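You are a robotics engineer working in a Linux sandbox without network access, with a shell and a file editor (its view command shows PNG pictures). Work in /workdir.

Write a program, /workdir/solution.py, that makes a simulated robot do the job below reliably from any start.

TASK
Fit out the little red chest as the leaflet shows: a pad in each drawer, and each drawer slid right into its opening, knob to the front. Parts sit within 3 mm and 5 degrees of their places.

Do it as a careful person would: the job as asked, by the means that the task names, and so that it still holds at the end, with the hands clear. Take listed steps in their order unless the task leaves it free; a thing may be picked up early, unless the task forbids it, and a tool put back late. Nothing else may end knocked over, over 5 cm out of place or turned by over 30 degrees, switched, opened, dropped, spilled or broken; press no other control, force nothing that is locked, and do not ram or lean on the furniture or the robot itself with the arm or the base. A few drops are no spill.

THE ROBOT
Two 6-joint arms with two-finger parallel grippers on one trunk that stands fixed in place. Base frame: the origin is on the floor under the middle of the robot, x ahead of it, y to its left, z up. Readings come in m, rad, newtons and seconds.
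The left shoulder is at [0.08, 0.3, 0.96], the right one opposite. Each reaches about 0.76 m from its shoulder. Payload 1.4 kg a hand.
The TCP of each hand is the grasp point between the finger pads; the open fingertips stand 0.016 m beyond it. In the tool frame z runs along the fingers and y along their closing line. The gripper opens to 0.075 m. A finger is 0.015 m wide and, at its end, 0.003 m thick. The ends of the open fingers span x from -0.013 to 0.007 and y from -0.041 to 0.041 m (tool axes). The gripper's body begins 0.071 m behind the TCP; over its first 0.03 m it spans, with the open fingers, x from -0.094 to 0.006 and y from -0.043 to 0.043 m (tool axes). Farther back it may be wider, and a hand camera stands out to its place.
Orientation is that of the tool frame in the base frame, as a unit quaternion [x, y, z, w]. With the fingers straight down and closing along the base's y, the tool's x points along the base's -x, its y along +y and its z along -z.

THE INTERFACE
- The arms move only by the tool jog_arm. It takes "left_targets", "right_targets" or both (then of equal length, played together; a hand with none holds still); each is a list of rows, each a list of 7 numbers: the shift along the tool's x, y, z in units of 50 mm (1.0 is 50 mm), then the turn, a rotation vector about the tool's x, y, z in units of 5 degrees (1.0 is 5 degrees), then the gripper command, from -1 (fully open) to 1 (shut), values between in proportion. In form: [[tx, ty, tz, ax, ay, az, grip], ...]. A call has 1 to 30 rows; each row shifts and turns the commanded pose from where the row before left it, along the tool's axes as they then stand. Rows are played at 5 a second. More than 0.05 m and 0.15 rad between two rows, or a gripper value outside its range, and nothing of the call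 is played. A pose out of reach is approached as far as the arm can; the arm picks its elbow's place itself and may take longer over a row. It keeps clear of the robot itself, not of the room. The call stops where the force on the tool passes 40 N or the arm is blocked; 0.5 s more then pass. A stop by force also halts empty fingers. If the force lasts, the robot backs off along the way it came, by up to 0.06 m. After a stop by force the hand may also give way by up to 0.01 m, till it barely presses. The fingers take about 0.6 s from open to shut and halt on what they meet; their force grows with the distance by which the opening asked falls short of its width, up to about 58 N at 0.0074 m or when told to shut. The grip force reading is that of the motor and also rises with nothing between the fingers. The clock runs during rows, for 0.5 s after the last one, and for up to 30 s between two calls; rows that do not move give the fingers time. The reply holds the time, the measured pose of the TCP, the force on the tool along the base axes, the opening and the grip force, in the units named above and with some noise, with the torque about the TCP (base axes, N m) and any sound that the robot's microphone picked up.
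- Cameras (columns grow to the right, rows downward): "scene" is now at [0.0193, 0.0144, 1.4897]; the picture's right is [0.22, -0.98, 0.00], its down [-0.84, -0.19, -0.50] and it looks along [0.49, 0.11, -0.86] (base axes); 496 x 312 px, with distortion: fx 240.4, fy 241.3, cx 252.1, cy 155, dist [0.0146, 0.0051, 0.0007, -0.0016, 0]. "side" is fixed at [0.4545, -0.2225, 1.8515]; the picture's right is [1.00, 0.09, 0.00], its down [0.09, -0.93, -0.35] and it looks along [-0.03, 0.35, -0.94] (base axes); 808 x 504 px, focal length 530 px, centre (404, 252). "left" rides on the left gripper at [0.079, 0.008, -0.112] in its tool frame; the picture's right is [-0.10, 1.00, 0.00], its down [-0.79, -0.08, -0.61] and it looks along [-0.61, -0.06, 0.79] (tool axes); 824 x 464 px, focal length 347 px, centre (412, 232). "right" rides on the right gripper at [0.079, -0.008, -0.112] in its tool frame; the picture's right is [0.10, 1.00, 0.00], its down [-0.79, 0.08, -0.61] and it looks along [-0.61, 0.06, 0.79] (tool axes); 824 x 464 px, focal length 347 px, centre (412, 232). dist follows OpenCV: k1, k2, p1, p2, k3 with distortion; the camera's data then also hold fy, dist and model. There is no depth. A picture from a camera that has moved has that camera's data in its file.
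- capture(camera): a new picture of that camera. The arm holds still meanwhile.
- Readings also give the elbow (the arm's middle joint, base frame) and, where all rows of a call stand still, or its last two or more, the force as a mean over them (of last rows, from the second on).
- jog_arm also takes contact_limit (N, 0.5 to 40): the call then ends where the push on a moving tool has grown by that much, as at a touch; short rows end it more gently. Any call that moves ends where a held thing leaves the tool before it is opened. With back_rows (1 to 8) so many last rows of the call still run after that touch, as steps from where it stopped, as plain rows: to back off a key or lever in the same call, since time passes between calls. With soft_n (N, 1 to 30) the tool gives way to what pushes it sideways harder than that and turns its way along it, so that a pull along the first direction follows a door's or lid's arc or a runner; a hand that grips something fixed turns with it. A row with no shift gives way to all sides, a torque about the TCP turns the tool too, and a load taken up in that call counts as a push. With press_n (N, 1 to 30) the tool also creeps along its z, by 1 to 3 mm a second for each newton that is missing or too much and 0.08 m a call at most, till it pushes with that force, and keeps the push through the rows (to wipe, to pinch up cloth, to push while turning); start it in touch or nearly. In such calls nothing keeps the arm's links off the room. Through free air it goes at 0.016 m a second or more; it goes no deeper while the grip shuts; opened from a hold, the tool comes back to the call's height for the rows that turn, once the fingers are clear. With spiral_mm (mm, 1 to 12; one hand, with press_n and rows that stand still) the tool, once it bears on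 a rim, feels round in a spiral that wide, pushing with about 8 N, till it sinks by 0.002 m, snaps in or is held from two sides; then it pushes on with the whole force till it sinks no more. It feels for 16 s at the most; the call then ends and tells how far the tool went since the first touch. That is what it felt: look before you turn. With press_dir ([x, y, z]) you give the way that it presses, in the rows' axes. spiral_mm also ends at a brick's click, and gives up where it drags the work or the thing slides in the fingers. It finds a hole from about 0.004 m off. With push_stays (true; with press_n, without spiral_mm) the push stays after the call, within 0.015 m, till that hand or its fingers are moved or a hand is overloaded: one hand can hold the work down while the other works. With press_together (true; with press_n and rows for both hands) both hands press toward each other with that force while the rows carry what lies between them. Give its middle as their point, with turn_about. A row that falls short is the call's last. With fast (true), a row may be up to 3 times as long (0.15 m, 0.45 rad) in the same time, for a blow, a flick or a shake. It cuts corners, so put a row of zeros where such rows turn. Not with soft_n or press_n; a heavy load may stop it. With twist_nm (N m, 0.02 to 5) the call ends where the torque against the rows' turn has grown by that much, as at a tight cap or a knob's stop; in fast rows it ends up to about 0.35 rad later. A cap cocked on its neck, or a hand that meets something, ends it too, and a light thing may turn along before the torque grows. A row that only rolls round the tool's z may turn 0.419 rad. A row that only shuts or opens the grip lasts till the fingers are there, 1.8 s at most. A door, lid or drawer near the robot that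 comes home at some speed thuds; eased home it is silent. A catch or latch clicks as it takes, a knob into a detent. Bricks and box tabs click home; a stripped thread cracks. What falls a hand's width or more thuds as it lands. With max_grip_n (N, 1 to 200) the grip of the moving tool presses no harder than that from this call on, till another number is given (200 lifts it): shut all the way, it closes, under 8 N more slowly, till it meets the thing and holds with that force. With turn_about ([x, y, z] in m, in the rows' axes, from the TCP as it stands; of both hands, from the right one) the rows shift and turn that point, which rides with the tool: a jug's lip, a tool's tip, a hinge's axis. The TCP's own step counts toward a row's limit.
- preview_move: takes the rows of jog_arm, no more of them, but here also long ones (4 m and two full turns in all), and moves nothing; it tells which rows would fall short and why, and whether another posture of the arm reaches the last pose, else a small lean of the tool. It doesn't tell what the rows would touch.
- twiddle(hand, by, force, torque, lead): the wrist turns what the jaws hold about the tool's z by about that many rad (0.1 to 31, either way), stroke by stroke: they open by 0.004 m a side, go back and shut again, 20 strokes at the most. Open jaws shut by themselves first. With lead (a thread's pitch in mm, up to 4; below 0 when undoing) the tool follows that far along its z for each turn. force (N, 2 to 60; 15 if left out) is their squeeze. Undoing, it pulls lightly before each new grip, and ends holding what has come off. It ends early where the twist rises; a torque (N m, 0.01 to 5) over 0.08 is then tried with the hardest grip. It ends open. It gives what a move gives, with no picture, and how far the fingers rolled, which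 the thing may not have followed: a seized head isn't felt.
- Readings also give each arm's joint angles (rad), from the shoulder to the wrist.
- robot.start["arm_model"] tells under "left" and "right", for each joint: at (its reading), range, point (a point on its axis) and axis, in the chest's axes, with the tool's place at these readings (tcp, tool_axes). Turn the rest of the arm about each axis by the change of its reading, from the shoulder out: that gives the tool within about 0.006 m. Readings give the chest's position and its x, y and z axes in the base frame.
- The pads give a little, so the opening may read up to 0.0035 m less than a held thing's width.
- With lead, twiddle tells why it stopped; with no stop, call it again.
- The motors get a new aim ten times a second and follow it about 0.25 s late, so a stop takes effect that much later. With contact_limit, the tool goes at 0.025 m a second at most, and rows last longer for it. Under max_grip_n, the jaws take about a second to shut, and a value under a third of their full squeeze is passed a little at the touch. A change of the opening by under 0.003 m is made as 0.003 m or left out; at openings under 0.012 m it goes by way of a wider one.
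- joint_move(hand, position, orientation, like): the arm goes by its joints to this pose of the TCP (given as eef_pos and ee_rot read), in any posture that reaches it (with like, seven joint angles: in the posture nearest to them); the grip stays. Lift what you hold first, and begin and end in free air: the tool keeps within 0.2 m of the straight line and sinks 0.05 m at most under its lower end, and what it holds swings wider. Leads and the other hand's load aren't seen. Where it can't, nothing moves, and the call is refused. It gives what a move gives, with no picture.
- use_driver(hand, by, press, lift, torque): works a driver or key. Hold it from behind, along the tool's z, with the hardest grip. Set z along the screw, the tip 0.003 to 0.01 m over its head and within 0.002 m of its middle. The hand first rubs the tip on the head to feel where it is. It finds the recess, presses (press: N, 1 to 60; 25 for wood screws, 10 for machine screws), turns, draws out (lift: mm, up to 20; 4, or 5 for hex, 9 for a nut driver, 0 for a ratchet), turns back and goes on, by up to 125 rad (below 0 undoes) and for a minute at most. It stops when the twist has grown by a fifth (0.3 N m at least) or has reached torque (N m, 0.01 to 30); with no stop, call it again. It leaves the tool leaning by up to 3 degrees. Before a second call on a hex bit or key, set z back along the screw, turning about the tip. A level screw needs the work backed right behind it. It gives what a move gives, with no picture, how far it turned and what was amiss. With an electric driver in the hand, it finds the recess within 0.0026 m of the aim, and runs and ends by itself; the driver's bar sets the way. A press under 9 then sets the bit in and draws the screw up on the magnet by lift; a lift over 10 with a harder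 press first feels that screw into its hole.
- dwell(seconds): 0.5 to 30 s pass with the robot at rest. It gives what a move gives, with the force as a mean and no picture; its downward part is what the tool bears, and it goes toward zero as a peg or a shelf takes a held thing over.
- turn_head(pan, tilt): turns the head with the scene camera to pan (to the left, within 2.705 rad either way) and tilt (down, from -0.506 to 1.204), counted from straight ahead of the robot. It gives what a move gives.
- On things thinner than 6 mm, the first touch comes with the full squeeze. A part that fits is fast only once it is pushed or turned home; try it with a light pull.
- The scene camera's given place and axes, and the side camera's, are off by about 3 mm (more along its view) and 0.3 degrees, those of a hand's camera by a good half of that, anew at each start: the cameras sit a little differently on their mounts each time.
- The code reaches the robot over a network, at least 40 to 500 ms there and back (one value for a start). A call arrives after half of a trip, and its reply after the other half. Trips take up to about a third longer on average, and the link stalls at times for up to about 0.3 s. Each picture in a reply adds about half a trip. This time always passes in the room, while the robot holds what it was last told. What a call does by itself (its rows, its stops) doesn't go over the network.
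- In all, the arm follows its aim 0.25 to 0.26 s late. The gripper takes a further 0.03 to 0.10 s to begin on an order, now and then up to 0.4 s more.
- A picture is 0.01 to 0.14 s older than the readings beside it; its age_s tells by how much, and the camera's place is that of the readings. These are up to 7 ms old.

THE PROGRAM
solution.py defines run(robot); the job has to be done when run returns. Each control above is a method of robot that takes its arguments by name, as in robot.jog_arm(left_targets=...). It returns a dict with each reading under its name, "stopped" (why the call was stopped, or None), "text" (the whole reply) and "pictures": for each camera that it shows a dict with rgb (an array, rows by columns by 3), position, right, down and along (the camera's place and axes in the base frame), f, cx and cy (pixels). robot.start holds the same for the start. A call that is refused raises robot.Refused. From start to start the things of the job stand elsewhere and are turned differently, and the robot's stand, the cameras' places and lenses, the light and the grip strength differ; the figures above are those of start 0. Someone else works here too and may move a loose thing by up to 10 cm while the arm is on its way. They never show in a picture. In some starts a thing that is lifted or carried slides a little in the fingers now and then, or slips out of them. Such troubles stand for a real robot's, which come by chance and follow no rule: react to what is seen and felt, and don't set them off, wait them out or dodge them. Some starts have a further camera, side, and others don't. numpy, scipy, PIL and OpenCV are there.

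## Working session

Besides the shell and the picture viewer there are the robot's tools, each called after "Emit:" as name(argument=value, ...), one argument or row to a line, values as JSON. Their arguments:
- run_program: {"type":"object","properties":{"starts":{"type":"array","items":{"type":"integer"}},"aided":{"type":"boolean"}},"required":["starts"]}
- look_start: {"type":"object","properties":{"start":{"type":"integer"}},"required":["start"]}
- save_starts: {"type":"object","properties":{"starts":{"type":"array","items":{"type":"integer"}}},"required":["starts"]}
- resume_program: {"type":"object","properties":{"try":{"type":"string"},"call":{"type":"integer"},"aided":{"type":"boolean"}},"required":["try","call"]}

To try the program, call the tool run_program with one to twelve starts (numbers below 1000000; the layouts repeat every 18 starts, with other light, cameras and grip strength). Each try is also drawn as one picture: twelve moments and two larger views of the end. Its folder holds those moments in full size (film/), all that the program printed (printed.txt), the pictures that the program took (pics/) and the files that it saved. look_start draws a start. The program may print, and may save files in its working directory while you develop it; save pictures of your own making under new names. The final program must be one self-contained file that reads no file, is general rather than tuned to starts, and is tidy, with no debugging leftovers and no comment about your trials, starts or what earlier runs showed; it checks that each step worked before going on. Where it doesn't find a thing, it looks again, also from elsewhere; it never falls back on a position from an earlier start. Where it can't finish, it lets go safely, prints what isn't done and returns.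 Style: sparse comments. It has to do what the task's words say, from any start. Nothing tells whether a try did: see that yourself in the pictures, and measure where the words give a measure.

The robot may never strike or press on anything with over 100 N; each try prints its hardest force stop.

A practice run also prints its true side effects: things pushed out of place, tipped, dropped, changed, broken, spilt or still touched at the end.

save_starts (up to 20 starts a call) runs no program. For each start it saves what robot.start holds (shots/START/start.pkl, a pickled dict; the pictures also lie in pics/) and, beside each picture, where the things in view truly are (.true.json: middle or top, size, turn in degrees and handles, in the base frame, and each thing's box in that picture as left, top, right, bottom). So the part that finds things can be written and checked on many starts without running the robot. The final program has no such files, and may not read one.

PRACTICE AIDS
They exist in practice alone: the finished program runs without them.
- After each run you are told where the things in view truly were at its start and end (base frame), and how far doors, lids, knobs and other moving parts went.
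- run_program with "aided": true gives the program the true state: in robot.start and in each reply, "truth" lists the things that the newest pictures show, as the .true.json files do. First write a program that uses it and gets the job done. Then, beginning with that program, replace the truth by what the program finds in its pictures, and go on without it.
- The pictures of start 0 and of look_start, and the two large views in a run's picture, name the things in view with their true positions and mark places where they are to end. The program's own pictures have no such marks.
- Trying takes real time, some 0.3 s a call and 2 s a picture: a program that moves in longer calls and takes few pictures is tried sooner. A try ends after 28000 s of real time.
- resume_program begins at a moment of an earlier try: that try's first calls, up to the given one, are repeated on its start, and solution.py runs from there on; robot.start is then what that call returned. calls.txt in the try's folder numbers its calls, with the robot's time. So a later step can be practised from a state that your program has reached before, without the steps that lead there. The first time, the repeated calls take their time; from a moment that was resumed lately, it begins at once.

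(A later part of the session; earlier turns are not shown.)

Emit:
run_program(
  starts=[1017,1018,1019,1020,1021,1022,1023,1024,1025,1026,1027,1028],
  aided=false,
)

```text
start 1017: the program ran to its end; ended at 926 s after 458 calls; force stops 0; side effects: none; picture: runs/041_start1017/film.png
truly, at the start (base frame, m): drawer chest case middle [0.417, -0.238, 0.785], turned 52.0 degrees; card drawer middle [0.403, -0.552, 0.755], turned -77.0 degrees; brooch pad middle [0.564, -0.058, 0.751], turned -100.0 degrees; card drawer middle [0.368, -0.107, 0.755], turned -93.0 degrees; brooch pad middle [0.52, -0.552, 0.751], turned -149.0 degrees; card drawer middle [0.415, -0.409, 0.755], turned -140.0 degrees; ring pad middle [0.658, 0.023, 0.751], turned -101.0 degrees; card drawer middle [0.431, 0.013, 0.755], turned -93.0 degrees; ring pad middle [0.53, -0.366, 0.751], turned -99.0 degrees
truly, at the end (base frame, m): drawer chest case middle [0.506, -0.187, 0.785], turned 1.0 degrees; card drawer middle [0.475, -0.197, 0.775], turned 1.0 degrees; brooch pad middle [0.536, -0.189, 0.774], turned 1.0 degrees; card drawer middle [0.536, -0.196, 0.775], turned 1.0 degrees; brooch pad middle [0.474, -0.19, 0.774], turned 1.0 degrees; card drawer middle [0.474, -0.197, 0.81], turned 1.0 degrees; ring pad middle [0.536, -0.189, 0.809], turned 2.0 degrees; card drawer middle [0.536, -0.196, 0.81], turned 2.0 degrees; ring pad middle [0.474, -0.19, 0.809], turned 2.0 degrees
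Each drawer has its pad and is home

start 1018: the program ran to its end; ended at 1234 s after 587 calls; force stops 0; side effects: none; picture: runs/041_start1018/film.png
truly, at the start (base frame, m): drawer chest case middle [0.506, -0.088, 0.785], turned 61.0 degrees; card drawer middle [0.295, -0.412, 0.755], turned -95.0 degrees; brooch pad middle [0.482, 0.037, 0.751], turned -82.0 degrees; card drawer middle [0.22, -0.084, 0.755], turned -7.0 degrees; brooch pad middle [0.52, -0.384, 0.751], turned -78.0 degrees; card drawer middle [0.299, -0.233, 0.755], turned 132.0 degrees; ring pad middle [0.483, 0.153, 0.751], turned -96.0 degrees; card drawer middle [0.303, 0.068, 0.755], turned -56.0 degrees; ring pad middle [0.463, -0.276, 0.751], turned -59.0 degrees; leaflet middle [0.703, -0.167, 0.873], turned -91.0 degrees; movement cover middle [0.385, -0.6, 0.756], turned 0.0 degrees; parts rest middle [0.41, -0.6, 0.747], turned 0.0 degrees; wing knob middle [0.455, -0.6, 0.759], turned -90.0 degrees
truly, at the end (base frame, m): drawer chest case middle [0.468, -0.108, 0.785], turned 8.0 degrees; card drawer middle [0.439, -0.122, 0.775], turned 8.0 degrees; brooch pad middle [0.498, -0.106, 0.774], turned -172.0 degrees; card drawer middle [0.499, -0.113, 0.775], turned 8.0 degrees; brooch pad middle [0.438, -0.114, 0.774], turned 8.0 degrees; card drawer middle [0.439, -0.121, 0.81], turned 8.0 degrees; ring pad middle [0.499, -0.105, 0.809], turned 8.0 degrees; card drawer middle [0.5, -0.113, 0.81], turned 8.0 degrees; ring pad middle [0.438, -0.114, 0.809], turned -172.0 degrees; movement cover middle [0.385, -0.6, 0.756], turned 0.0 degrees; parts rest middle [0.41, -0.6, 0.747], turned 0.0 degrees; long divider middle [0.405, -0.69, 0.761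], turned 0.0 degrees; wing knob middle [0.455, -0.6, 0.759], turned -90.0 degrees; short divider middle [0.405, -0.735, 0.761], turned 0.0 degrees; divider rack middle [0.405, -0.735, 0.748], turned -90.0 degrees; short divider middle [0.405, -0.78, 0.761], turned 0.0 degrees
Each drawer has its pad and is home

start 1019: the program ran to its end; ended at 966 s after 419 calls; force stops 0; side effects: none; picture: runs/041_start1019/film.png
truly, at the start (base frame, m): drawer chest case middle [0.52, 0.047, 0.785], turned -3.0 degrees; card drawer middle [0.4, -0.326, 0.755], turned -13.0 degrees; brooch pad middle [0.535, 0.174, 0.751], turned -67.0 degrees; card drawer middle [0.311, 0.115, 0.755], turned -114.0 degrees; brooch pad middle [0.631, -0.316, 0.751], turned -56.0 degrees; card drawer middle [0.305, -0.087, 0.755], turned -168.0 degrees; ring pad middle [0.536, 0.274, 0.751], turned -56.0 degrees; card drawer middle [0.373, 0.244, 0.755], turned -55.0 degrees; ring pad middle [0.474, -0.126, 0.751], turned 7.0 degrees
truly, at the end (base frame, m): drawer chest case middle [0.522, 0.049, 0.785], turned -2.0 degrees; brooch pad middle [0.553, 0.045, 0.774], turned -1.0 degrees; card drawer middle [0.553, 0.038, 0.775], turned -1.0 degrees; brooch pad middle [0.492, 0.048, 0.774], turned -1.0 degrees; card drawer middle [0.492, 0.04, 0.81], turned -1.0 degrees; ring pad middle [0.553, 0.046, 0.809], turned -2.0 degrees; card drawer middle [0.553, 0.038, 0.81], turned -2.0 degrees; ring pad middle [0.492, 0.048, 0.809], turned 179.0 degrees; movement cover middle [0.435, -0.5, 0.756], turned 0.0 degrees; parts rest middle [0.46, -0.5, 0.747], turned 0.0 degrees; long divider middle [0.455, -0.59, 0.761], turned 0.0 degrees; short divider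 middle [0.455, -0.635, 0.761], turned 0.0 degrees; divider rack middle [0.455, -0.635, 0.748], turned -90.0 degrees; wing knob middle [0.505, -0.5, 0.759], turned -90.0 degrees; short divider middle [0.455, -0.68, 0.761], turned 0.0 degrees
Looking again: the teal drawer's knob is at its other end
Each drawer has its pad and is home

start 1020: the program ran to its end; ended at 1261 s after 588 calls; force stops 0; side effects: none; picture: runs/041_start1020/film.png
truly, at the start (base frame, m): drawer chest case middle [0.4, 0.041, 0.785], turned -53.0 degrees; card drawer middle [0.208, -0.135, 0.755], turned -138.0 degrees; brooch pad middle [0.629, -0.043, 0.751], turned 147.0 degrees; card drawer middle [0.524, 0.098, 0.755], turned -168.0 degrees; brooch pad middle [0.328, -0.222, 0.751], turned -70.0 degrees; card drawer middle [0.516, -0.123, 0.755], turned -141.0 degrees; ring pad middle [0.742, 0.042, 0.751], turned -119.0 degrees; card drawer middle [0.65, 0.219, 0.755], turned -163.0 degrees; ring pad middle [0.379, -0.118, 0.751], turned -149.0 degrees; movement cover middle [0.166, -0.378, 0.756], turned -45.0 degrees; parts rest middle [0.184, -0.396, 0.747], turned -45.0 degrees; wing knob middle [0.216, -0.428, 0.759], turned -135.0 degrees; long divider middle [0.117, -0.456, 0.761], turned -45.0 degrees; short divider middle [0.085, -0.488, 0.761], turned -45.0 degrees; divider rack middle [0.085, -0.488, 0.748], turned -135.0 degrees
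truly, at the end (base frame, m): drawer chest case middle [0.482, 0.109, 0.785], turned -45.0 degrees; card drawer middle [0.454, 0.124, 0.775], turned -46.0 degrees; brooch pad middle [0.503, 0.085, 0.774], turned 134.0 degrees; card drawer middle [0.497, 0.08, 0.775], turned -45.0 degrees; brooch pad middle [0.46, 0.129, 0.774], turned -45.0 degrees; card drawer middle [0.454, 0.124, 0.81], turned -45.0 degrees; ring pad middle [0.502, 0.085, 0.809], turned -46.0 degrees; card drawer middle [0.497, 0.08, 0.81], turned -46.0 degrees; ring pad middle [0.459, 0.129, 0.809], turned 134.0 degrees; long divider middle [0.117, -0.456, 0.761], turned -45.0 degrees; short divider middle [0.085, -0.488, 0.761], turned -45.0 degrees; short divider middle [0.053, -0.52, 0.761], turned -45.0 degrees; wing knob middle [0.216, -0.428, 0.759], turned -135.0 degrees; divider rack middle [0.085, -0.488, 0.748], turned -135.0 degrees; movement cover middle [0.166, -0.378, 0.756], turned -45.0 degrees; parts rest middle [0.184, -0.396, 0.747], turned -45.0 degrees
Each drawer has its pad and is home

start 1021: the program ran to its end; ended at 983 s after 420 calls; force stops 0; side effects: none; picture: runs/041_start1021/film.png
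truly, at the start (base frame, m): drawer chest case middle [0.547, 0.065, 0.785], turned -98.0 degrees; card drawer middle [0.442, -0.248, 0.755], turned -92.0 degrees; brooch pad middle [0.529, 0.199, 0.751], turned 84.0 degrees; card drawer middle [0.37, 0.176, 0.755], turned -90.0 degrees; brooch pad middle [0.578, -0.286, 0.751], turned -64.0 degrees; card drawer middle [0.375, -0.101, 0.755], turned -142.0 degrees; ring pad middle [0.55, 0.339, 0.751], turned -70.0 degrees; card drawer middle [0.403, 0.303, 0.755], turned 48.0 degrees; ring pad middle [0.503, -0.094, 0.751], turned -104.0 degrees; movement cover middle [0.485, -0.45, 0.756], turned 0.0 degrees; parts rest middle [0.51, -0.45, 0.747], turned 0.0 degrees
truly, at the end (base frame, m): drawer chest case middle [0.552, 0.059, 0.785], turned -94.0 degrees; card drawer middle [0.544, 0.089, 0.775], turned -94.0 degrees; brooch pad middle [0.547, 0.027, 0.774], turned 86.0 degrees; card drawer middle [0.54, 0.028, 0.775], turned -94.0 degrees; brooch pad middle [0.551, 0.088, 0.774], turned -94.0 degrees; card drawer middle [0.544, 0.089, 0.81], turned -94.0 degrees; ring pad middle [0.548, 0.028, 0.809], turned 87.0 degrees; card drawer middle [0.54, 0.029, 0.81], turned -93.0 degrees; ring pad middle [0.551, 0.089, 0.809], turned -94.0 degrees; movement cover middle [0.485, -0.45, 0.756], turned 0.0 degrees; long divider middle [0.505, -0.54, 0.761], turned 0.0 degrees; short divider middle [0.505, -0.585, 0.761], turned 0.0 degrees; parts rest middle [0.51, -0.45, 0.747], turned 0.0 degrees; divider rack middle [0.505, -0.585, 0.748], turned -90.0 degrees; short divider middle [0.505, -0.63, 0.761], turned 0.0 degrees
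Looking again: the pink drawer missed its opening
Looking again: the purple drawer's pad isn't seated
Each drawer has its pad and is home

start 1022: the program ran to its end; ended at 840 s after 414 calls; force stops 0; side effects: none; picture: runs/041_start1022/film.png
truly, at the start (base frame, m): drawer chest case middle [0.515, -0.066, 0.785], turned -1.0 degrees; card drawer middle [0.389, -0.372, 0.755], turned -30.0 degrees; brooch pad middle [0.549, 0.04, 0.751], turned -115.0 degrees; card drawer middle [0.358, 0.024, 0.755], turned -66.0 degrees; brooch pad middle [0.446, -0.244, 0.751], turned -86.0 degrees; card drawer middle [0.332, -0.124, 0.755], turned -110.0 degrees; ring pad middle [0.515, 0.14, 0.751], turned -93.0 degrees; card drawer middle [0.368, 0.17, 0.755], turned -43.0 degrees; ring pad middle [0.568, -0.173, 0.751], turned -80.0 degrees; movement cover middle [0.485, -0.55, 0.756], turned 0.0 degrees; parts rest middle [0.51, -0.55, 0.747], turned 0.0 degrees
truly, at the end (base frame, m): drawer chest case middle [0.518, -0.057, 0.785], turned -2.0 degrees; card drawer middle [0.487, -0.066, 0.775], turned -1.0 degrees; brooch pad middle [0.548, -0.061, 0.774], turned -1.0 degrees; card drawer middle [0.548, -0.068, 0.775], turned -2.0 degrees; brooch pad middle [0.487, -0.059, 0.774], turned -1.0 degrees; card drawer middle [0.487, -0.065, 0.81], turned -2.0 degrees; ring pad middle [0.548, -0.06, 0.809], turned -2.0 degrees; card drawer middle [0.548, -0.067, 0.81], turned -2.0 degrees; ring pad middle [0.487, -0.058, 0.809], turned -2.0 degrees; movement cover middle [0.485, -0.55, 0.756], turned 0.0 degrees; parts rest middle [0.51, -0.55, 0.747], turned 0.0 degrees; long divider middle [0.505, -0.64, 0.761], turned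 0.0 degrees
Each drawer has its pad and is home

start 1023: the program ran to its end; ended at 1137 s after 547 calls; force stops 0; side effects: none; picture: runs/041_start1023/film.png
truly, at the start (base frame, m): drawer chest case middle [0.532, 0.065, 0.785], turned -156.0 degrees; card drawer middle [0.445, -0.244, 0.755], turned -101.0 degrees; brooch pad middle [0.557, 0.201, 0.751], turned -79.0 degrees; card drawer middle [0.345, 0.124, 0.755], turned -125.0 degrees; brooch pad middle [0.579, -0.234, 0.751], turned -94.0 degrees; card drawer middle [0.352, -0.124, 0.755], turned -109.0 degrees; ring pad middle [0.55, 0.294, 0.751], turned -69.0 degrees; card drawer middle [0.391, 0.266, 0.755], turned 176.0 degrees; ring pad middle [0.502, -0.153, 0.751], turned -97.0 degrees; movement cover middle [0.485, -0.45, 0.756], turned 0.0 degrees; long divider middle [0.505, -0.54, 0.761], turned 0.0 degrees; parts rest middle [0.51, -0.45, 0.747], turned 0.0 degrees; short divider middle [0.505, -0.585, 0.761], turned 0.0 degrees; divider rack middle [0.505, -0.585, 0.748], turned -90.0 degrees; wing knob middle [0.555, -0.45, 0.759], turned -90.0 degrees; short divider middle [0.505, -0.63, 0.761], turned 0.0 degrees
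truly, at the end (base frame, m): drawer chest case middle [0.548, 0.036, 0.785], turned -161.0 degrees; card drawer middle [0.574, 0.055, 0.775], turned -161.0 degrees; brooch pad middle [0.519, 0.029, 0.774], turned -161.0 degrees; card drawer middle [0.516, 0.036, 0.775], turned -161.0 degrees; brooch pad middle [0.576, 0.048, 0.774], turned -161.0 degrees; card drawer middle [0.575, 0.055, 0.81], turned -161.0 degrees; ring pad middle [0.518, 0.028, 0.809], turned -162.0 degrees; card drawer middle [0.516, 0.036, 0.81], turned -162.0 degrees; ring pad middle [0.577, 0.048, 0.809], turned -161.0 degrees; movement cover middle [0.485, -0.45, 0.756], turned 0.0 degrees; long divider middle [0.505, -0.54, 0.761], turned 0.0 degrees; short divider middle [0.505, -0.585, 0.761], turned 0.0 degrees; parts rest middle [0.51, -0.45, 0.747], turned 0.0 degrees; divider rack middle [0.505, -0.585, 0.748], turned -90.0 degrees; short divider middle [0.505, -0.63, 0.761], turned 0.0 degrees
Looking again: the pink drawer missed its opening
Looking again: the left arm was stopped: stopped in row 1 (left hand): the held thing left the tool; the commanded pose is now the measured one
Looking again: the pink part isn't held as it should be
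Looking again: the purple drawer's knob is at its other end
Each drawer has its pad and is home

start 1024: the program ran to its end; ended at 932 s after 429 calls; force stops 0; side effects: none; picture: runs/041_start1024/film.png
truly, at the start (base frame, m): drawer chest case middle [0.543, -0.002, 0.785], turned -79.0 degrees; card drawer middle [0.393, -0.301, 0.755], turned -61.0 degrees; brooch pad middle [0.496, 0.193, 0.751], turned 93.0 degrees; card drawer middle [0.285, 0.114, 0.755], turned -85.0 degrees; brooch pad middle [0.577, -0.312, 0.751], turned -81.0 degrees; card drawer middle [0.295, -0.104, 0.755], turned -84.0 degrees; ring pad middle [0.571, 0.272, 0.751], turned -85.0 degrees; card drawer middle [0.298, 0.198, 0.755], turned -83.0 degrees; ring pad middle [0.529, -0.144, 0.751], turned -87.0 degrees
truly, at the end (base frame, m): drawer chest case middle [0.551, 0.001, 0.785], turned -80.0 degrees; card drawer middle [0.536, 0.029, 0.775], turned -79.0 degrees; brooch pad middle [0.554, -0.03, 0.774], turned 100.0 degrees; card drawer middle [0.547, -0.032, 0.775], turned -80.0 degrees; brooch pad middle [0.542, 0.03, 0.774], turned -79.0 degrees; card drawer middle [0.536, 0.029, 0.81], turned -80.0 degrees; ring pad middle [0.554, -0.029, 0.809], turned -80.0 degrees; card drawer middle [0.547, -0.031, 0.81], turned -80.0 degrees; ring pad middle [0.544, 0.03, 0.809], turned 100.0 degrees; movement cover middle [0.435, -0.5, 0.756], turned 0.0 degrees; long divider middle [0.455, -0.59, 0.761], turned 0.0 degrees; parts rest middle [0.46, -0.5, 0.747], turned 0.0 degrees; short divider middle [0.455, -0.635, 0.761], turned 0.0 degrees; divider rack middle [0.455, -0.635, 0.748], turned -90.0 degrees; short divider middle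 [0.455, -0.68, 0.761], turned 0.0 degrees; wing knob middle [0.505, -0.5, 0.759], turned -90.0 degrees
Each drawer has its pad and is home

start 1025: the program ran to its end; ended at 1167 s after 547 calls; force stops 0; side effects: none; picture: runs/041_start1025/film.png
truly, at the start (base frame, m): drawer chest case middle [0.385, -0.261, 0.785], turned -80.0 degrees; card drawer middle [0.398, -0.568, 0.755], turned -85.0 degrees; brooch pad middle [0.529, -0.177, 0.751], turned -73.0 degrees; card drawer middle [0.364, -0.142, 0.755], turned -88.0 degrees; brooch pad middle [0.557, -0.553, 0.751], turned -96.0 degrees; card drawer middle [0.349, -0.419, 0.755], turned -73.0 degrees; ring pad middle [0.668, -0.026, 0.751], turned -91.0 degrees; card drawer middle [0.383, 0.032, 0.755], turned -110.0 degrees; ring pad middle [0.549, -0.366, 0.751], turned -61.0 degrees
truly, at the end (base frame, m): drawer chest case middle [0.422, -0.17, 0.785], turned -30.0 degrees; card drawer middle [0.391, -0.162, 0.775], turned -30.0 degrees; brooch pad middle [0.447, -0.187, 0.774], turned -30.0 degrees; card drawer middle [0.444, -0.193, 0.775], turned -30.0 degrees; brooch pad middle [0.395, -0.156, 0.774], turned -30.0 degrees; card drawer middle [0.391, -0.162, 0.81], turned -30.0 degrees; ring pad middle [0.447, -0.187, 0.809], turned -29.0 degrees; card drawer middle [0.444, -0.194, 0.81], turned -30.0 degrees; ring pad middle [0.395, -0.156, 0.809], turned -30.0 degrees
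Each drawer has its pad and is home

start 1026: the program ran to its end; ended at 1425 s after 631 calls; force stops 0; side effects: none; picture: runs/041_start1026/film.png
truly, at the start (base frame, m): drawer chest case middle [0.367, 0.091, 0.785], turned 116.0 degrees; card drawer middle [0.541, -0.148, 0.755], turned -27.0 degrees; brooch pad middle [0.445, 0.388, 0.751], turned -74.0 degrees; card drawer middle [0.435, 0.227, 0.755], turned -39.0 degrees; brooch pad middle [0.686, -0.019, 0.751], turned -12.0 degrees; card drawer middle [0.498, -0.016, 0.755], turned -42.0 degrees; ring pad middle [0.408, 0.479, 0.751], turned -34.0 degrees; card drawer middle [0.223, 0.267, 0.755], turned -82.0 degrees; ring pad middle [0.61, 0.102, 0.751], turned -67.0 degrees; leaflet middle [0.69, 0.389, 0.873], turned -44.0 degrees
truly, at the end (base frame, m): drawer chest case middle [0.353, 0.022, 0.785], turned 159.0 degrees; card drawer middle [0.384, 0.02, 0.775], turned 159.0 degrees; brooch pad middle [0.325, 0.036, 0.774], turned 158.0 degrees; card drawer middle [0.328, 0.042, 0.775], turned 158.0 degrees; brooch pad middle [0.381, 0.012, 0.774], turned 159.0 degrees; card drawer middle [0.385, 0.019, 0.81], turned 159.0 degrees; ring pad middle [0.326, 0.035, 0.809], turned 158.0 degrees; card drawer middle [0.328, 0.041, 0.81], turned 159.0 degrees; ring pad middle [0.383, 0.012, 0.809], turned 158.0 degrees
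Looking again: the teal drawer's knob is at its other end
Each drawer has its pad and is home

start 1027: the program ran to its end; ended at 1447 s after 775 calls; force stops 0; side effects: none; picture: runs/041_start1027/film.png
truly, at the start (base frame, m): drawer chest case middle [0.539, 0.094, 0.785], turned 110.0 degrees; card drawer middle [0.368, -0.168, 0.755], turned -98.0 degrees; brooch pad middle [0.507, 0.246, 0.751], turned -96.0 degrees; card drawer middle [0.352, 0.192, 0.755], turned 126.0 degrees; brooch pad middle [0.559, -0.175, 0.751], turned 41.0 degrees; card drawer middle [0.331, -0.051, 0.755], turned -59.0 degrees; ring pad middle [0.492, 0.36, 0.751], turned -67.0 degrees; card drawer middle [0.31, 0.368, 0.755], turned -166.0 degrees; ring pad middle [0.471, -0.027, 0.751], turned -87.0 degrees; movement cover middle [0.435, -0.4, 0.756], turned 0.0 degrees
truly, at the end (base frame, m): drawer chest case middle [0.466, 0.065, 0.785], turned 161.0 degrees; card drawer middle [0.498, 0.064, 0.775], turned 161.0 degrees; brooch pad middle [0.438, 0.077, 0.774], turned -20.0 degrees; card drawer middle [0.44, 0.084, 0.775], turned 160.0 degrees; brooch pad middle [0.495, 0.056, 0.774], turned -19.0 degrees; card drawer middle [0.498, 0.064, 0.81], turned 161.0 degrees; ring pad middle [0.437, 0.076, 0.809], turned 161.0 degrees; card drawer middle [0.439, 0.084, 0.81], turned 161.0 degrees; ring pad middle [0.495, 0.057, 0.809], turned 161.0 degrees; movement cover middle [0.435, -0.4, 0.756], turned 0.0 degrees; long divider middle [0.455, -0.49, 0.761], turned 0.0 degrees; short divider middle [0.455, -0.535, 0.761], turned 0.0 degrees; short divider middle [0.455, -0.58, 0.761], turned 0.0 degrees; divider rack middle [0.455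, -0.535, 0.748], turned -90.0 degrees; parts rest middle [0.46, -0.4, 0.747], turned 0.0 degrees; wing knob middle [0.505, -0.4, 0.759], turned -90.0 degrees
Looking again: the purple drawer's knob is at its other end
Each drawer has its pad and is home

start 1028: the program ran to its end; ended at 925 s after 409 calls; force stops 0; side effects: none; picture: runs/041_start1028/film.png
truly, at the start (base frame, m): drawer chest case middle [0.528, 0.085, 0.785], turned -23.0 degrees; card drawer middle [0.438, -0.277, 0.755], turned -83.0 degrees; brooch pad middle [0.533, 0.228, 0.751], turned -82.0 degrees; card drawer middle [0.376, 0.216, 0.755], turned -92.0 degrees; brooch pad middle [0.615, -0.275, 0.751], turned -90.0 degrees; card drawer middle [0.435, -0.107, 0.755], turned -66.0 degrees; ring pad middle [0.526, 0.332, 0.751], turned -97.0 degrees; card drawer middle [0.389, 0.299, 0.755], turned 97.0 degrees; ring pad middle [0.567, -0.177, 0.751], turned -88.0 degrees; movement cover middle [0.485, -0.45, 0.756], turned 0.0 degrees; long divider middle [0.505, -0.54, 0.761], turned 0.0 degrees; parts rest middle [0.51, -0.45, 0.747], turned 0.0 degrees; short divider middle [0.505, -0.585, 0.761], turned 0.0 degrees; wing knob middle [0.555, -0.45, 0.759], turned -90.0 degrees; divider rack middle [0.505, -0.585, 0.748], turned -90.0 degrees; short divider middle [0.505, -0.63, 0.761], turned 0.0 degrees
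truly, at the end (base frame, m): drawer chest case middle [0.537, 0.097, 0.785], turned -23.0 degrees; card drawer middle [0.505, 0.099, 0.775], turned -22.0 degrees; brooch pad middle [0.564, 0.082, 0.774], turned -23.0 degrees; card drawer middle [0.561, 0.076, 0.775], turned -23.0 degrees; brooch pad middle [0.508, 0.106, 0.774], turned -22.0 degrees; card drawer middle [0.505, 0.1, 0.81], turned -23.0 degrees; ring pad middle [0.564, 0.083, 0.809], turned 158.0 degrees; card drawer middle [0.561, 0.076, 0.81], turned -23.0 degrees; ring pad middle [0.508, 0.106, 0.809], turned -23.0 degrees; movement cover middle [0.485, -0.45, 0.756], turned 0.0 degrees; long divider middle [0.505, -0.54, 0.761], turned 0.0 degrees; short divider middle [0.505, -0.585, 0.761], turned 0.0 degrees; divider rack middle [0.505, -0.585, 0.748], turned -90.0 degrees; parts rest middle [0.51, -0.45, 0.747], turned 0.0 degrees; short divider middle [0.505, -0.63, 0.761], turned 0.0 degrees
Each drawer has its pad and is home
```

```bash
cd /workdir; ls runs/041_start1019 runs/041_start1019/film; ls runs/041_start1019/pics | tail -5; ls dev
```

```text
runs/041_start1019:
calls.txt
film
film.png
pics
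printed.txt
solution.py

runs/041_start1019/film:
00_0s.png
01_53s.png
02_106s.png
03_144s.png
04_217s.png
05_318s.png
06_422s.png
07_548s.png
08_666s.png
09_772s.png
10_880s.png
11_966s.png
448_right.png
459_right.json
459_right.png
465_scene.json
465_scene.png
__pycache__
a.png
brief.sh
build.sh
chk.py
conf0.pkl
conf1.pkl
dims0.py
ed.py
ev.sh
feat.npy
fing.py
fits.pkl
fuzz.sh
harness.py
held.pkl
inject.json
kin.py
kinds.pkl
layouts.py
lib.py
lodge.pkl
lodge0.pkl
lodge1.pkl
mk_knob.py
mkset.py
mot.py
plans.sh
resume.json
scenes.png
set0.pkl
set1.pkl
setstat.py
sheet.py
sheet2.py
side0.png
side1.png
side2.png
summ.py
t1.py
t_210.py
t_270.py
t_280.py
t_beam.py
t_black.py
t_black2.py
t_c2.py
t_cal.py
t_cal2.py
t_conf.py
t_cream.py
t_dbg.py
t_dbg2.py
t_e.py
t_env.py
t_eval.py
t_far.py
t_feat.py
t_fit.py
t_fric.py
t_fuzz.py
t_grey.py
t_grey2.py
t_hand.py
t_hand2.py
t_head.py
t_held.py
t_held2.py
t_held3.py
t_hs.py
t_iou.py
t_kal.py
t_knob.py
t_knob2.py
t_knob3.py
t_knob4.py
t_lodge.py
t_lodge2.py
t_meas.py
t_meas2.py
t_meas3.py
t_ph.py
t_ph2.py
t_ph3.py
t_plan.py
t_push.py
t_rescue.py
t_scene.py
t_show.py
t_sq.py
t_step.py
t_still.py
t_tune.py
t_tune2.py
t_under.py
t_x.py
x_pinch.py
x_press.py
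x_pull.py
x_self.py
x_self2.py
x_under.py
zoom.py
```

View /workdir/runs/041_start1019/film.png

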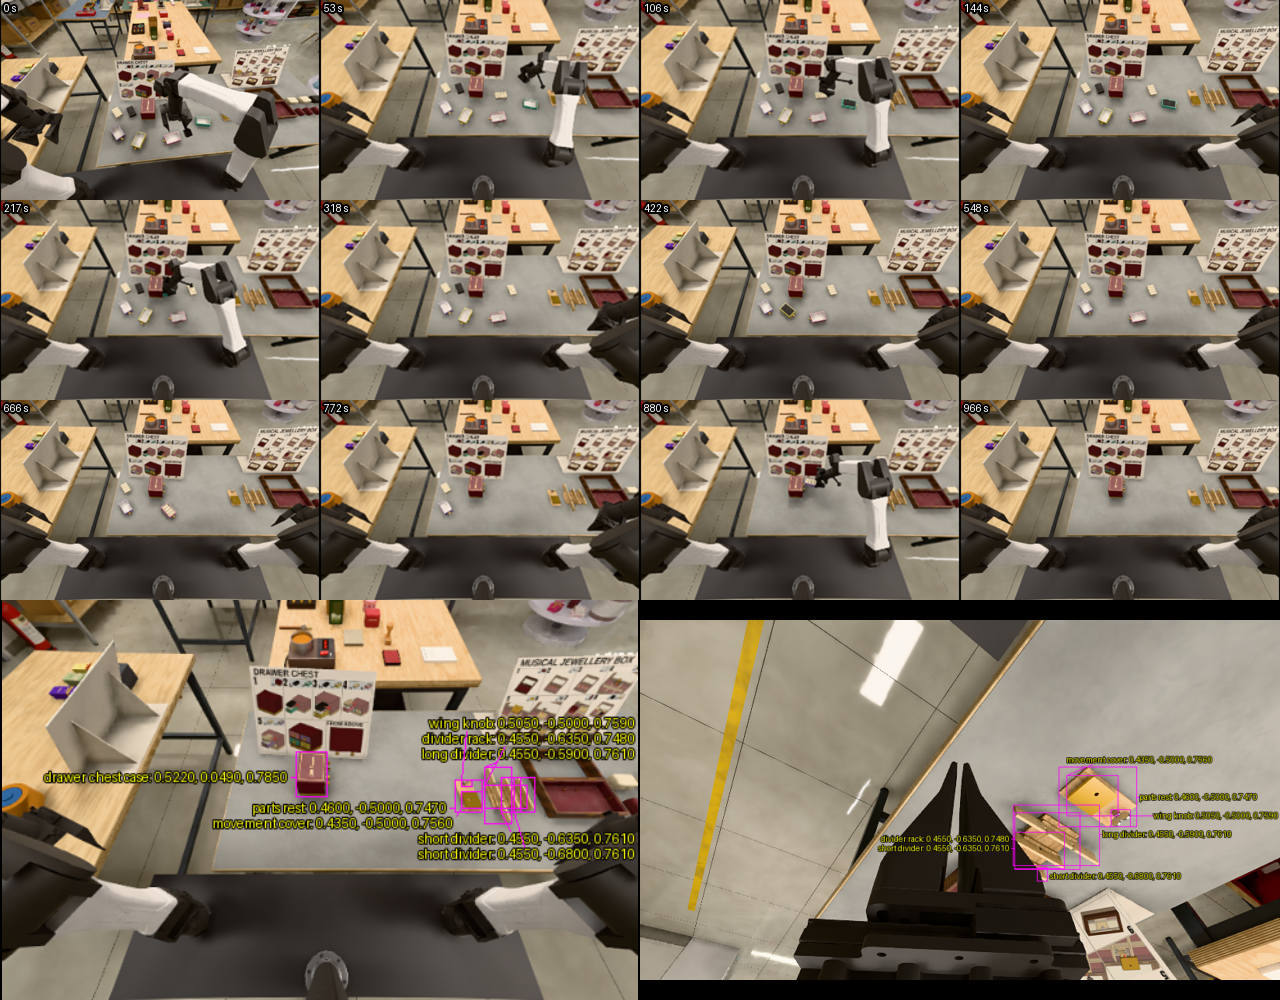

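```bash
cd /workdir; cat > dev/verify.py <<'P'
import sys,re,numpy as np
# lines: start | chest x y yaw | kind x y z yaw ; ...
for line in open(sys.argv[1]):
    if not line.strip(): continue
    name,rest=line.split(':',1)
    items=re.findall(r'([a-z ]+?) middle \[([^\]]+)\], turned (-?[\d.]+)',rest)
    ch=[i for i in items if 'chest' in i[0]][0]
    c=np.array(eval(ch[1])); a=np.radians(float(ch[2])); R=np.array([[np.cos(a),np.sin(a)],[-np.sin(a),np.cos(a)]])
    out=[];worst=0;wa=0;n={'drawer':0,'pad':0}
    for k,p,t in items:
        k=k.strip()
        if k not in('card drawer','brooch pad','ring pad'): continue
        p=np.array(eval(p)); l=R@(p[:2]-c[:2])*1000
        d=k=='card drawer'; n['drawer' if d else 'pad']+=1
        want=np.array([np.sign(l[0])*30.75,-9.5 if d else -2])
        z=(775 if p[2]<0.79 else 810)-(0 if d else 1)
        e=np.linalg.norm(np.r_[l-want,p[2]*1000-z]); da=(float(t)-float(ch[2])+180)%360-180
        if not d: da=(da+90)%180-90
        if not d: assert (k=='brooch pad')==(p[2]<0.79),(name,k)
        worst=max(worst,e);wa=max(wa,abs(da))
    print(name,n,'worst %.1f mm %.0f deg'%(worst,wa))
P
cat > /tmp/ends041.txt <<'E'
1017: drawer chest case middle [0.506, -0.187, 0.785], turned 1.0 degrees; card drawer middle [0.475, -0.197, 0.775], turned 1.0 degrees; brooch pad middle [0.536, -0.189, 0.774], turned 1.0 degrees; card drawer middle [0.536, -0.196, 0.775], turned 1.0 degrees; brooch pad middle [0.474, -0.19, 0.774], turned 1.0 degrees; card drawer middle [0.474, -0.197, 0.81], turned 1.0 degrees; ring pad middle [0.536, -0.189, 0.809], turned 2.0 degrees; card drawer middle [0.536, -0.196, 0.81], turned 2.0 degrees; ring pad middle [0.474, -0.19, 0.809], turned 2.0 degrees
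1018: drawer chest case middle [0.468, -0.108, 0.785], turned 8.0 degrees; card drawer middle [0.439, -0.122, 0.775], turned 8.0 degrees; brooch pad middle [0.498, -0.106, 0.774], turned -172.0 degrees; card drawer middle [0.499, -0.113, 0.775], turned 8.0 degrees; brooch pad middle [0.438, -0.114, 0.774], turned 8.0 degrees; card drawer middle [0.439, -0.121, 0.81], turned 8.0 degrees; ring pad middle [0.499, -0.105, 0.809], turned 8.0 degrees; card drawer middle [0.5, -0.113, 0.81], turned 8.0 degrees; ring pad middle [0.438, -0.114, 0.809], turned -172.0 degrees
1019: drawer chest case middle [0.522, 0.049, 0.785], turned -2.0 degrees; brooch pad middle [0.553, 0.045, 0.774], turned -1.0 degrees; card drawer middle [0.553, 0.038, 0.775], turned -1.0 degrees; brooch pad middle [0.492, 0.048, 0.774], turned -1.0 degrees; card drawer middle [0.492, 0.04, 0.81], turned -1.0 degrees; ring pad middle [0.553, 0.046, 0.809], turned -2.0 degrees; card drawer middle [0.553, 0.038, 0.81], turned -2.0 degrees; ring pad middle [0.492, 0.048, 0.809], turned 179.0 degrees
1020: drawer chest case middle [0.482, 0.109, 0.785], turned -45.0 degrees; card drawer middle [0.454, 0.124, 0.775], turned -46.0 degrees; brooch pad middle [0.503, 0.085, 0.774], turned 134.0 degrees; card drawer middle [0.497, 0.08, 0.775], turned -45.0 degrees; brooch pad middle [0.46, 0.129, 0.774], turned -45.0 degrees; card drawer middle [0.454, 0.124, 0.81], turned -45.0 degrees; ring pad middle [0.502, 0.085, 0.809], turned -46.0 degrees; card drawer middle [0.497, 0.08, 0.81], turned -46.0 degrees; ring pad middle [0.459, 0.129, 0.809], turned 134.0 degrees
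1021: drawer chest case middle [0.552, 0.059, 0.785], turned -94.0 degrees; card drawer middle [0.544, 0.089, 0.775], turned -94.0 degrees; brooch pad middle [0.547, 0.027, 0.774], turned 86.0 degrees; card drawer middle [0.54, 0.028, 0.775], turned -94.0 degrees; brooch pad middle [0.551, 0.088, 0.774], turned -94.0 degrees; card drawer middle [0.544, 0.089, 0.81], turned -94.0 degrees; ring pad middle [0.548, 0.028, 0.809], turned 87.0 degrees; card drawer middle [0.54, 0.029, 0.81], turned -93.0 degrees; ring pad middle [0.551, 0.089, 0.809], turned -94.0 degrees
1022: drawer chest case middle [0.518, -0.057, 0.785], turned -2.0 degrees; card drawer middle [0.487, -0.066, 0.775], turned -1.0 degrees; brooch pad middle [0.548, -0.061, 0.774], turned -1.0 degrees; card drawer middle [0.548, -0.068, 0.775], turned -2.0 degrees; brooch pad middle [0.487, -0.059, 0.774], turned -1.0 degrees; card drawer middle [0.487, -0.065, 0.81], turned -2.0 degrees; ring pad middle [0.548, -0.06, 0.809], turned -2.0 degrees; card drawer middle [0.548, -0.067, 0.81], turned -2.0 degrees; ring pad middle [0.487, -0.058, 0.809], turned -2.0 degrees
1023: drawer chest case middle [0.548, 0.036, 0.785], turned -161.0 degrees; card drawer middle [0.574, 0.055, 0.775], turned -161.0 degrees; brooch pad middle [0.519, 0.029, 0.774], turned -161.0 degrees; card drawer middle [0.516, 0.036, 0.775], turned -161.0 degrees; brooch pad middle [0.576, 0.048, 0.774], turned -161.0 degrees; card drawer middle [0.575, 0.055, 0.81], turned -161.0 degrees; ring pad middle [0.518, 0.028, 0.809], turned -162.0 degrees; card drawer middle [0.516, 0.036, 0.81], turned -162.0 degrees; ring pad middle [0.577, 0.048, 0.809], turned -161.0 degrees
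1024: drawer chest case middle [0.551, 0.001, 0.785], turned -80.0 degrees; card drawer middle [0.536, 0.029, 0.775], turned -79.0 degrees; brooch pad middle [0.554, -0.03, 0.774], turned 100.0 degrees; card drawer middle [0.547, -0.032, 0.775], turned -80.0 degrees; brooch pad middle [0.542, 0.03, 0.774], turned -79.0 degrees; card drawer middle [0.536, 0.029, 0.81], turned -80.0 degrees; ring pad middle [0.554, -0.029, 0.809], turned -80.0 degrees; card drawer middle [0.547, -0.031, 0.81], turned -80.0 degrees; ring pad middle [0.544, 0.03, 0.809], turned 100.0 degrees
1025: drawer chest case middle [0.422, -0.17, 0.785], turned -30.0 degrees; card drawer middle [0.391, -0.162, 0.775], turned -30.0 degrees; brooch pad middle [0.447, -0.187, 0.774], turned -30.0 degrees; card drawer middle [0.444, -0.193, 0.775], turned -30.0 degrees; brooch pad middle [0.395, -0.156, 0.774], turned -30.0 degrees; card drawer middle [0.391, -0.162, 0.81], turned -30.0 degrees; ring pad middle [0.447, -0.187, 0.809], turned -29.0 degrees; card drawer middle [0.444, -0.194, 0.81], turned -30.0 degrees; ring pad middle [0.395, -0.156, 0.809], turned -30.0 degrees
1026: drawer chest case middle [0.353, 0.022, 0.785], turned 159.0 degrees; card drawer middle [0.384, 0.02, 0.775], turned 159.0 degrees; brooch pad middle [0.325, 0.036, 0.774], turned 158.0 degrees; card drawer middle [0.328, 0.042, 0.775], turned 158.0 degrees; brooch pad middle [0.381, 0.012, 0.774], turned 159.0 degrees; card drawer middle [0.385, 0.019, 0.81], turned 159.0 degrees; ring pad middle [0.326, 0.035, 0.809], turned 158.0 degrees; card drawer middle [0.328, 0.041, 0.81], turned 159.0 degrees; ring pad middle [0.383, 0.012, 0.809], turned 158.0 degrees
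1027: drawer chest case middle [0.466, 0.065, 0.785], turned 161.0 degrees; card drawer middle [0.498, 0.064, 0.775], turned 161.0 degrees; brooch pad middle [0.438, 0.077, 0.774], turned -20.0 degrees; card drawer middle [0.44, 0.084, 0.775], turned 160.0 degrees; brooch pad middle [0.495, 0.056, 0.774], turned -19.0 degrees; card drawer middle [0.498, 0.064, 0.81], turned 161.0 degrees; ring pad middle [0.437, 0.076, 0.809], turned 161.0 degrees; card drawer middle [0.439, 0.084, 0.81], turned 161.0 degrees; ring pad middle [0.495, 0.057, 0.809], turned 161.0 degrees
1028: drawer chest case middle [0.537, 0.097, 0.785], turned -23.0 degrees; card drawer middle [0.505, 0.099, 0.775], turned -22.0 degrees; brooch pad middle [0.564, 0.082, 0.774], turned -23.0 degrees; card drawer middle [0.561, 0.076, 0.775], turned -23.0 degrees; brooch pad middle [0.508, 0.106, 0.774], turned -22.0 degrees; card drawer middle [0.505, 0.1, 0.81], turned -23.0 degrees; ring pad middle [0.564, 0.083, 0.809], turned 158.0 degrees; card drawer middle [0.561, 0.076, 0.81], turned -23.0 degrees; ring pad middle [0.508, 0.106, 0.809], turned -23.0 degrees
E
python dev/verify.py /tmp/ends041.txt
python - <<'P'
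import glob,cv2,numpy as np
tiles=[]
for s in range(1017,1029):
    f=sorted([p for p in glob.glob(f'/workdir/runs/041_start{s}/pics/*.png') if 'left' in p or 'right' in p],key=lambda p:int(p.split('/')[-1].split('_')[0]))[-1]
    im=cv2.imread(f); h,w=im.shape[:2]
    im=cv2.resize(im,(412,232),interpolation=cv2.INTER_AREA)
    cv2.putText(im,f'{s} '+f.split('/')[-1],(4,14),0,0.5,(0,255,255),1)
    tiles.append(im)
cv2.imwrite('/tmp/ends.png',np.vstack([np.hstack(tiles[i:i+3]) for i in range(0,12,3)]))
P
```

```text
1017 {'drawer': 4, 'pad': 4} worst 1.4 mm 1 deg
1018 {'drawer': 4, 'pad': 4} worst 0.8 mm 0 deg
1019 {'drawer': 3, 'pad': 4} worst 1.2 mm 1 deg
1020 {'drawer': 4, 'pad': 4} worst 1.2 mm 1 deg
1021 {'drawer': 4, 'pad': 4} worst 2.1 mm 1 deg
1022 {'drawer': 4, 'pad': 4} worst 1.1 mm 1 deg
1023 {'drawer': 4, 'pad': 4} worst 1.3 mm 1 deg
1024 {'drawer': 4, 'pad': 4} worst 1.9 mm 1 deg
1025 {'drawer': 4, 'pad': 4} worst 0.9 mm 1 deg
1026 {'drawer': 4, 'pad': 4} worst 1.7 mm 1 deg
1027 {'drawer': 4, 'pad': 4} worst 1.1 mm 1 deg
1028 {'drawer': 4, 'pad': 4} worst 1.3 mm 1 deg
```

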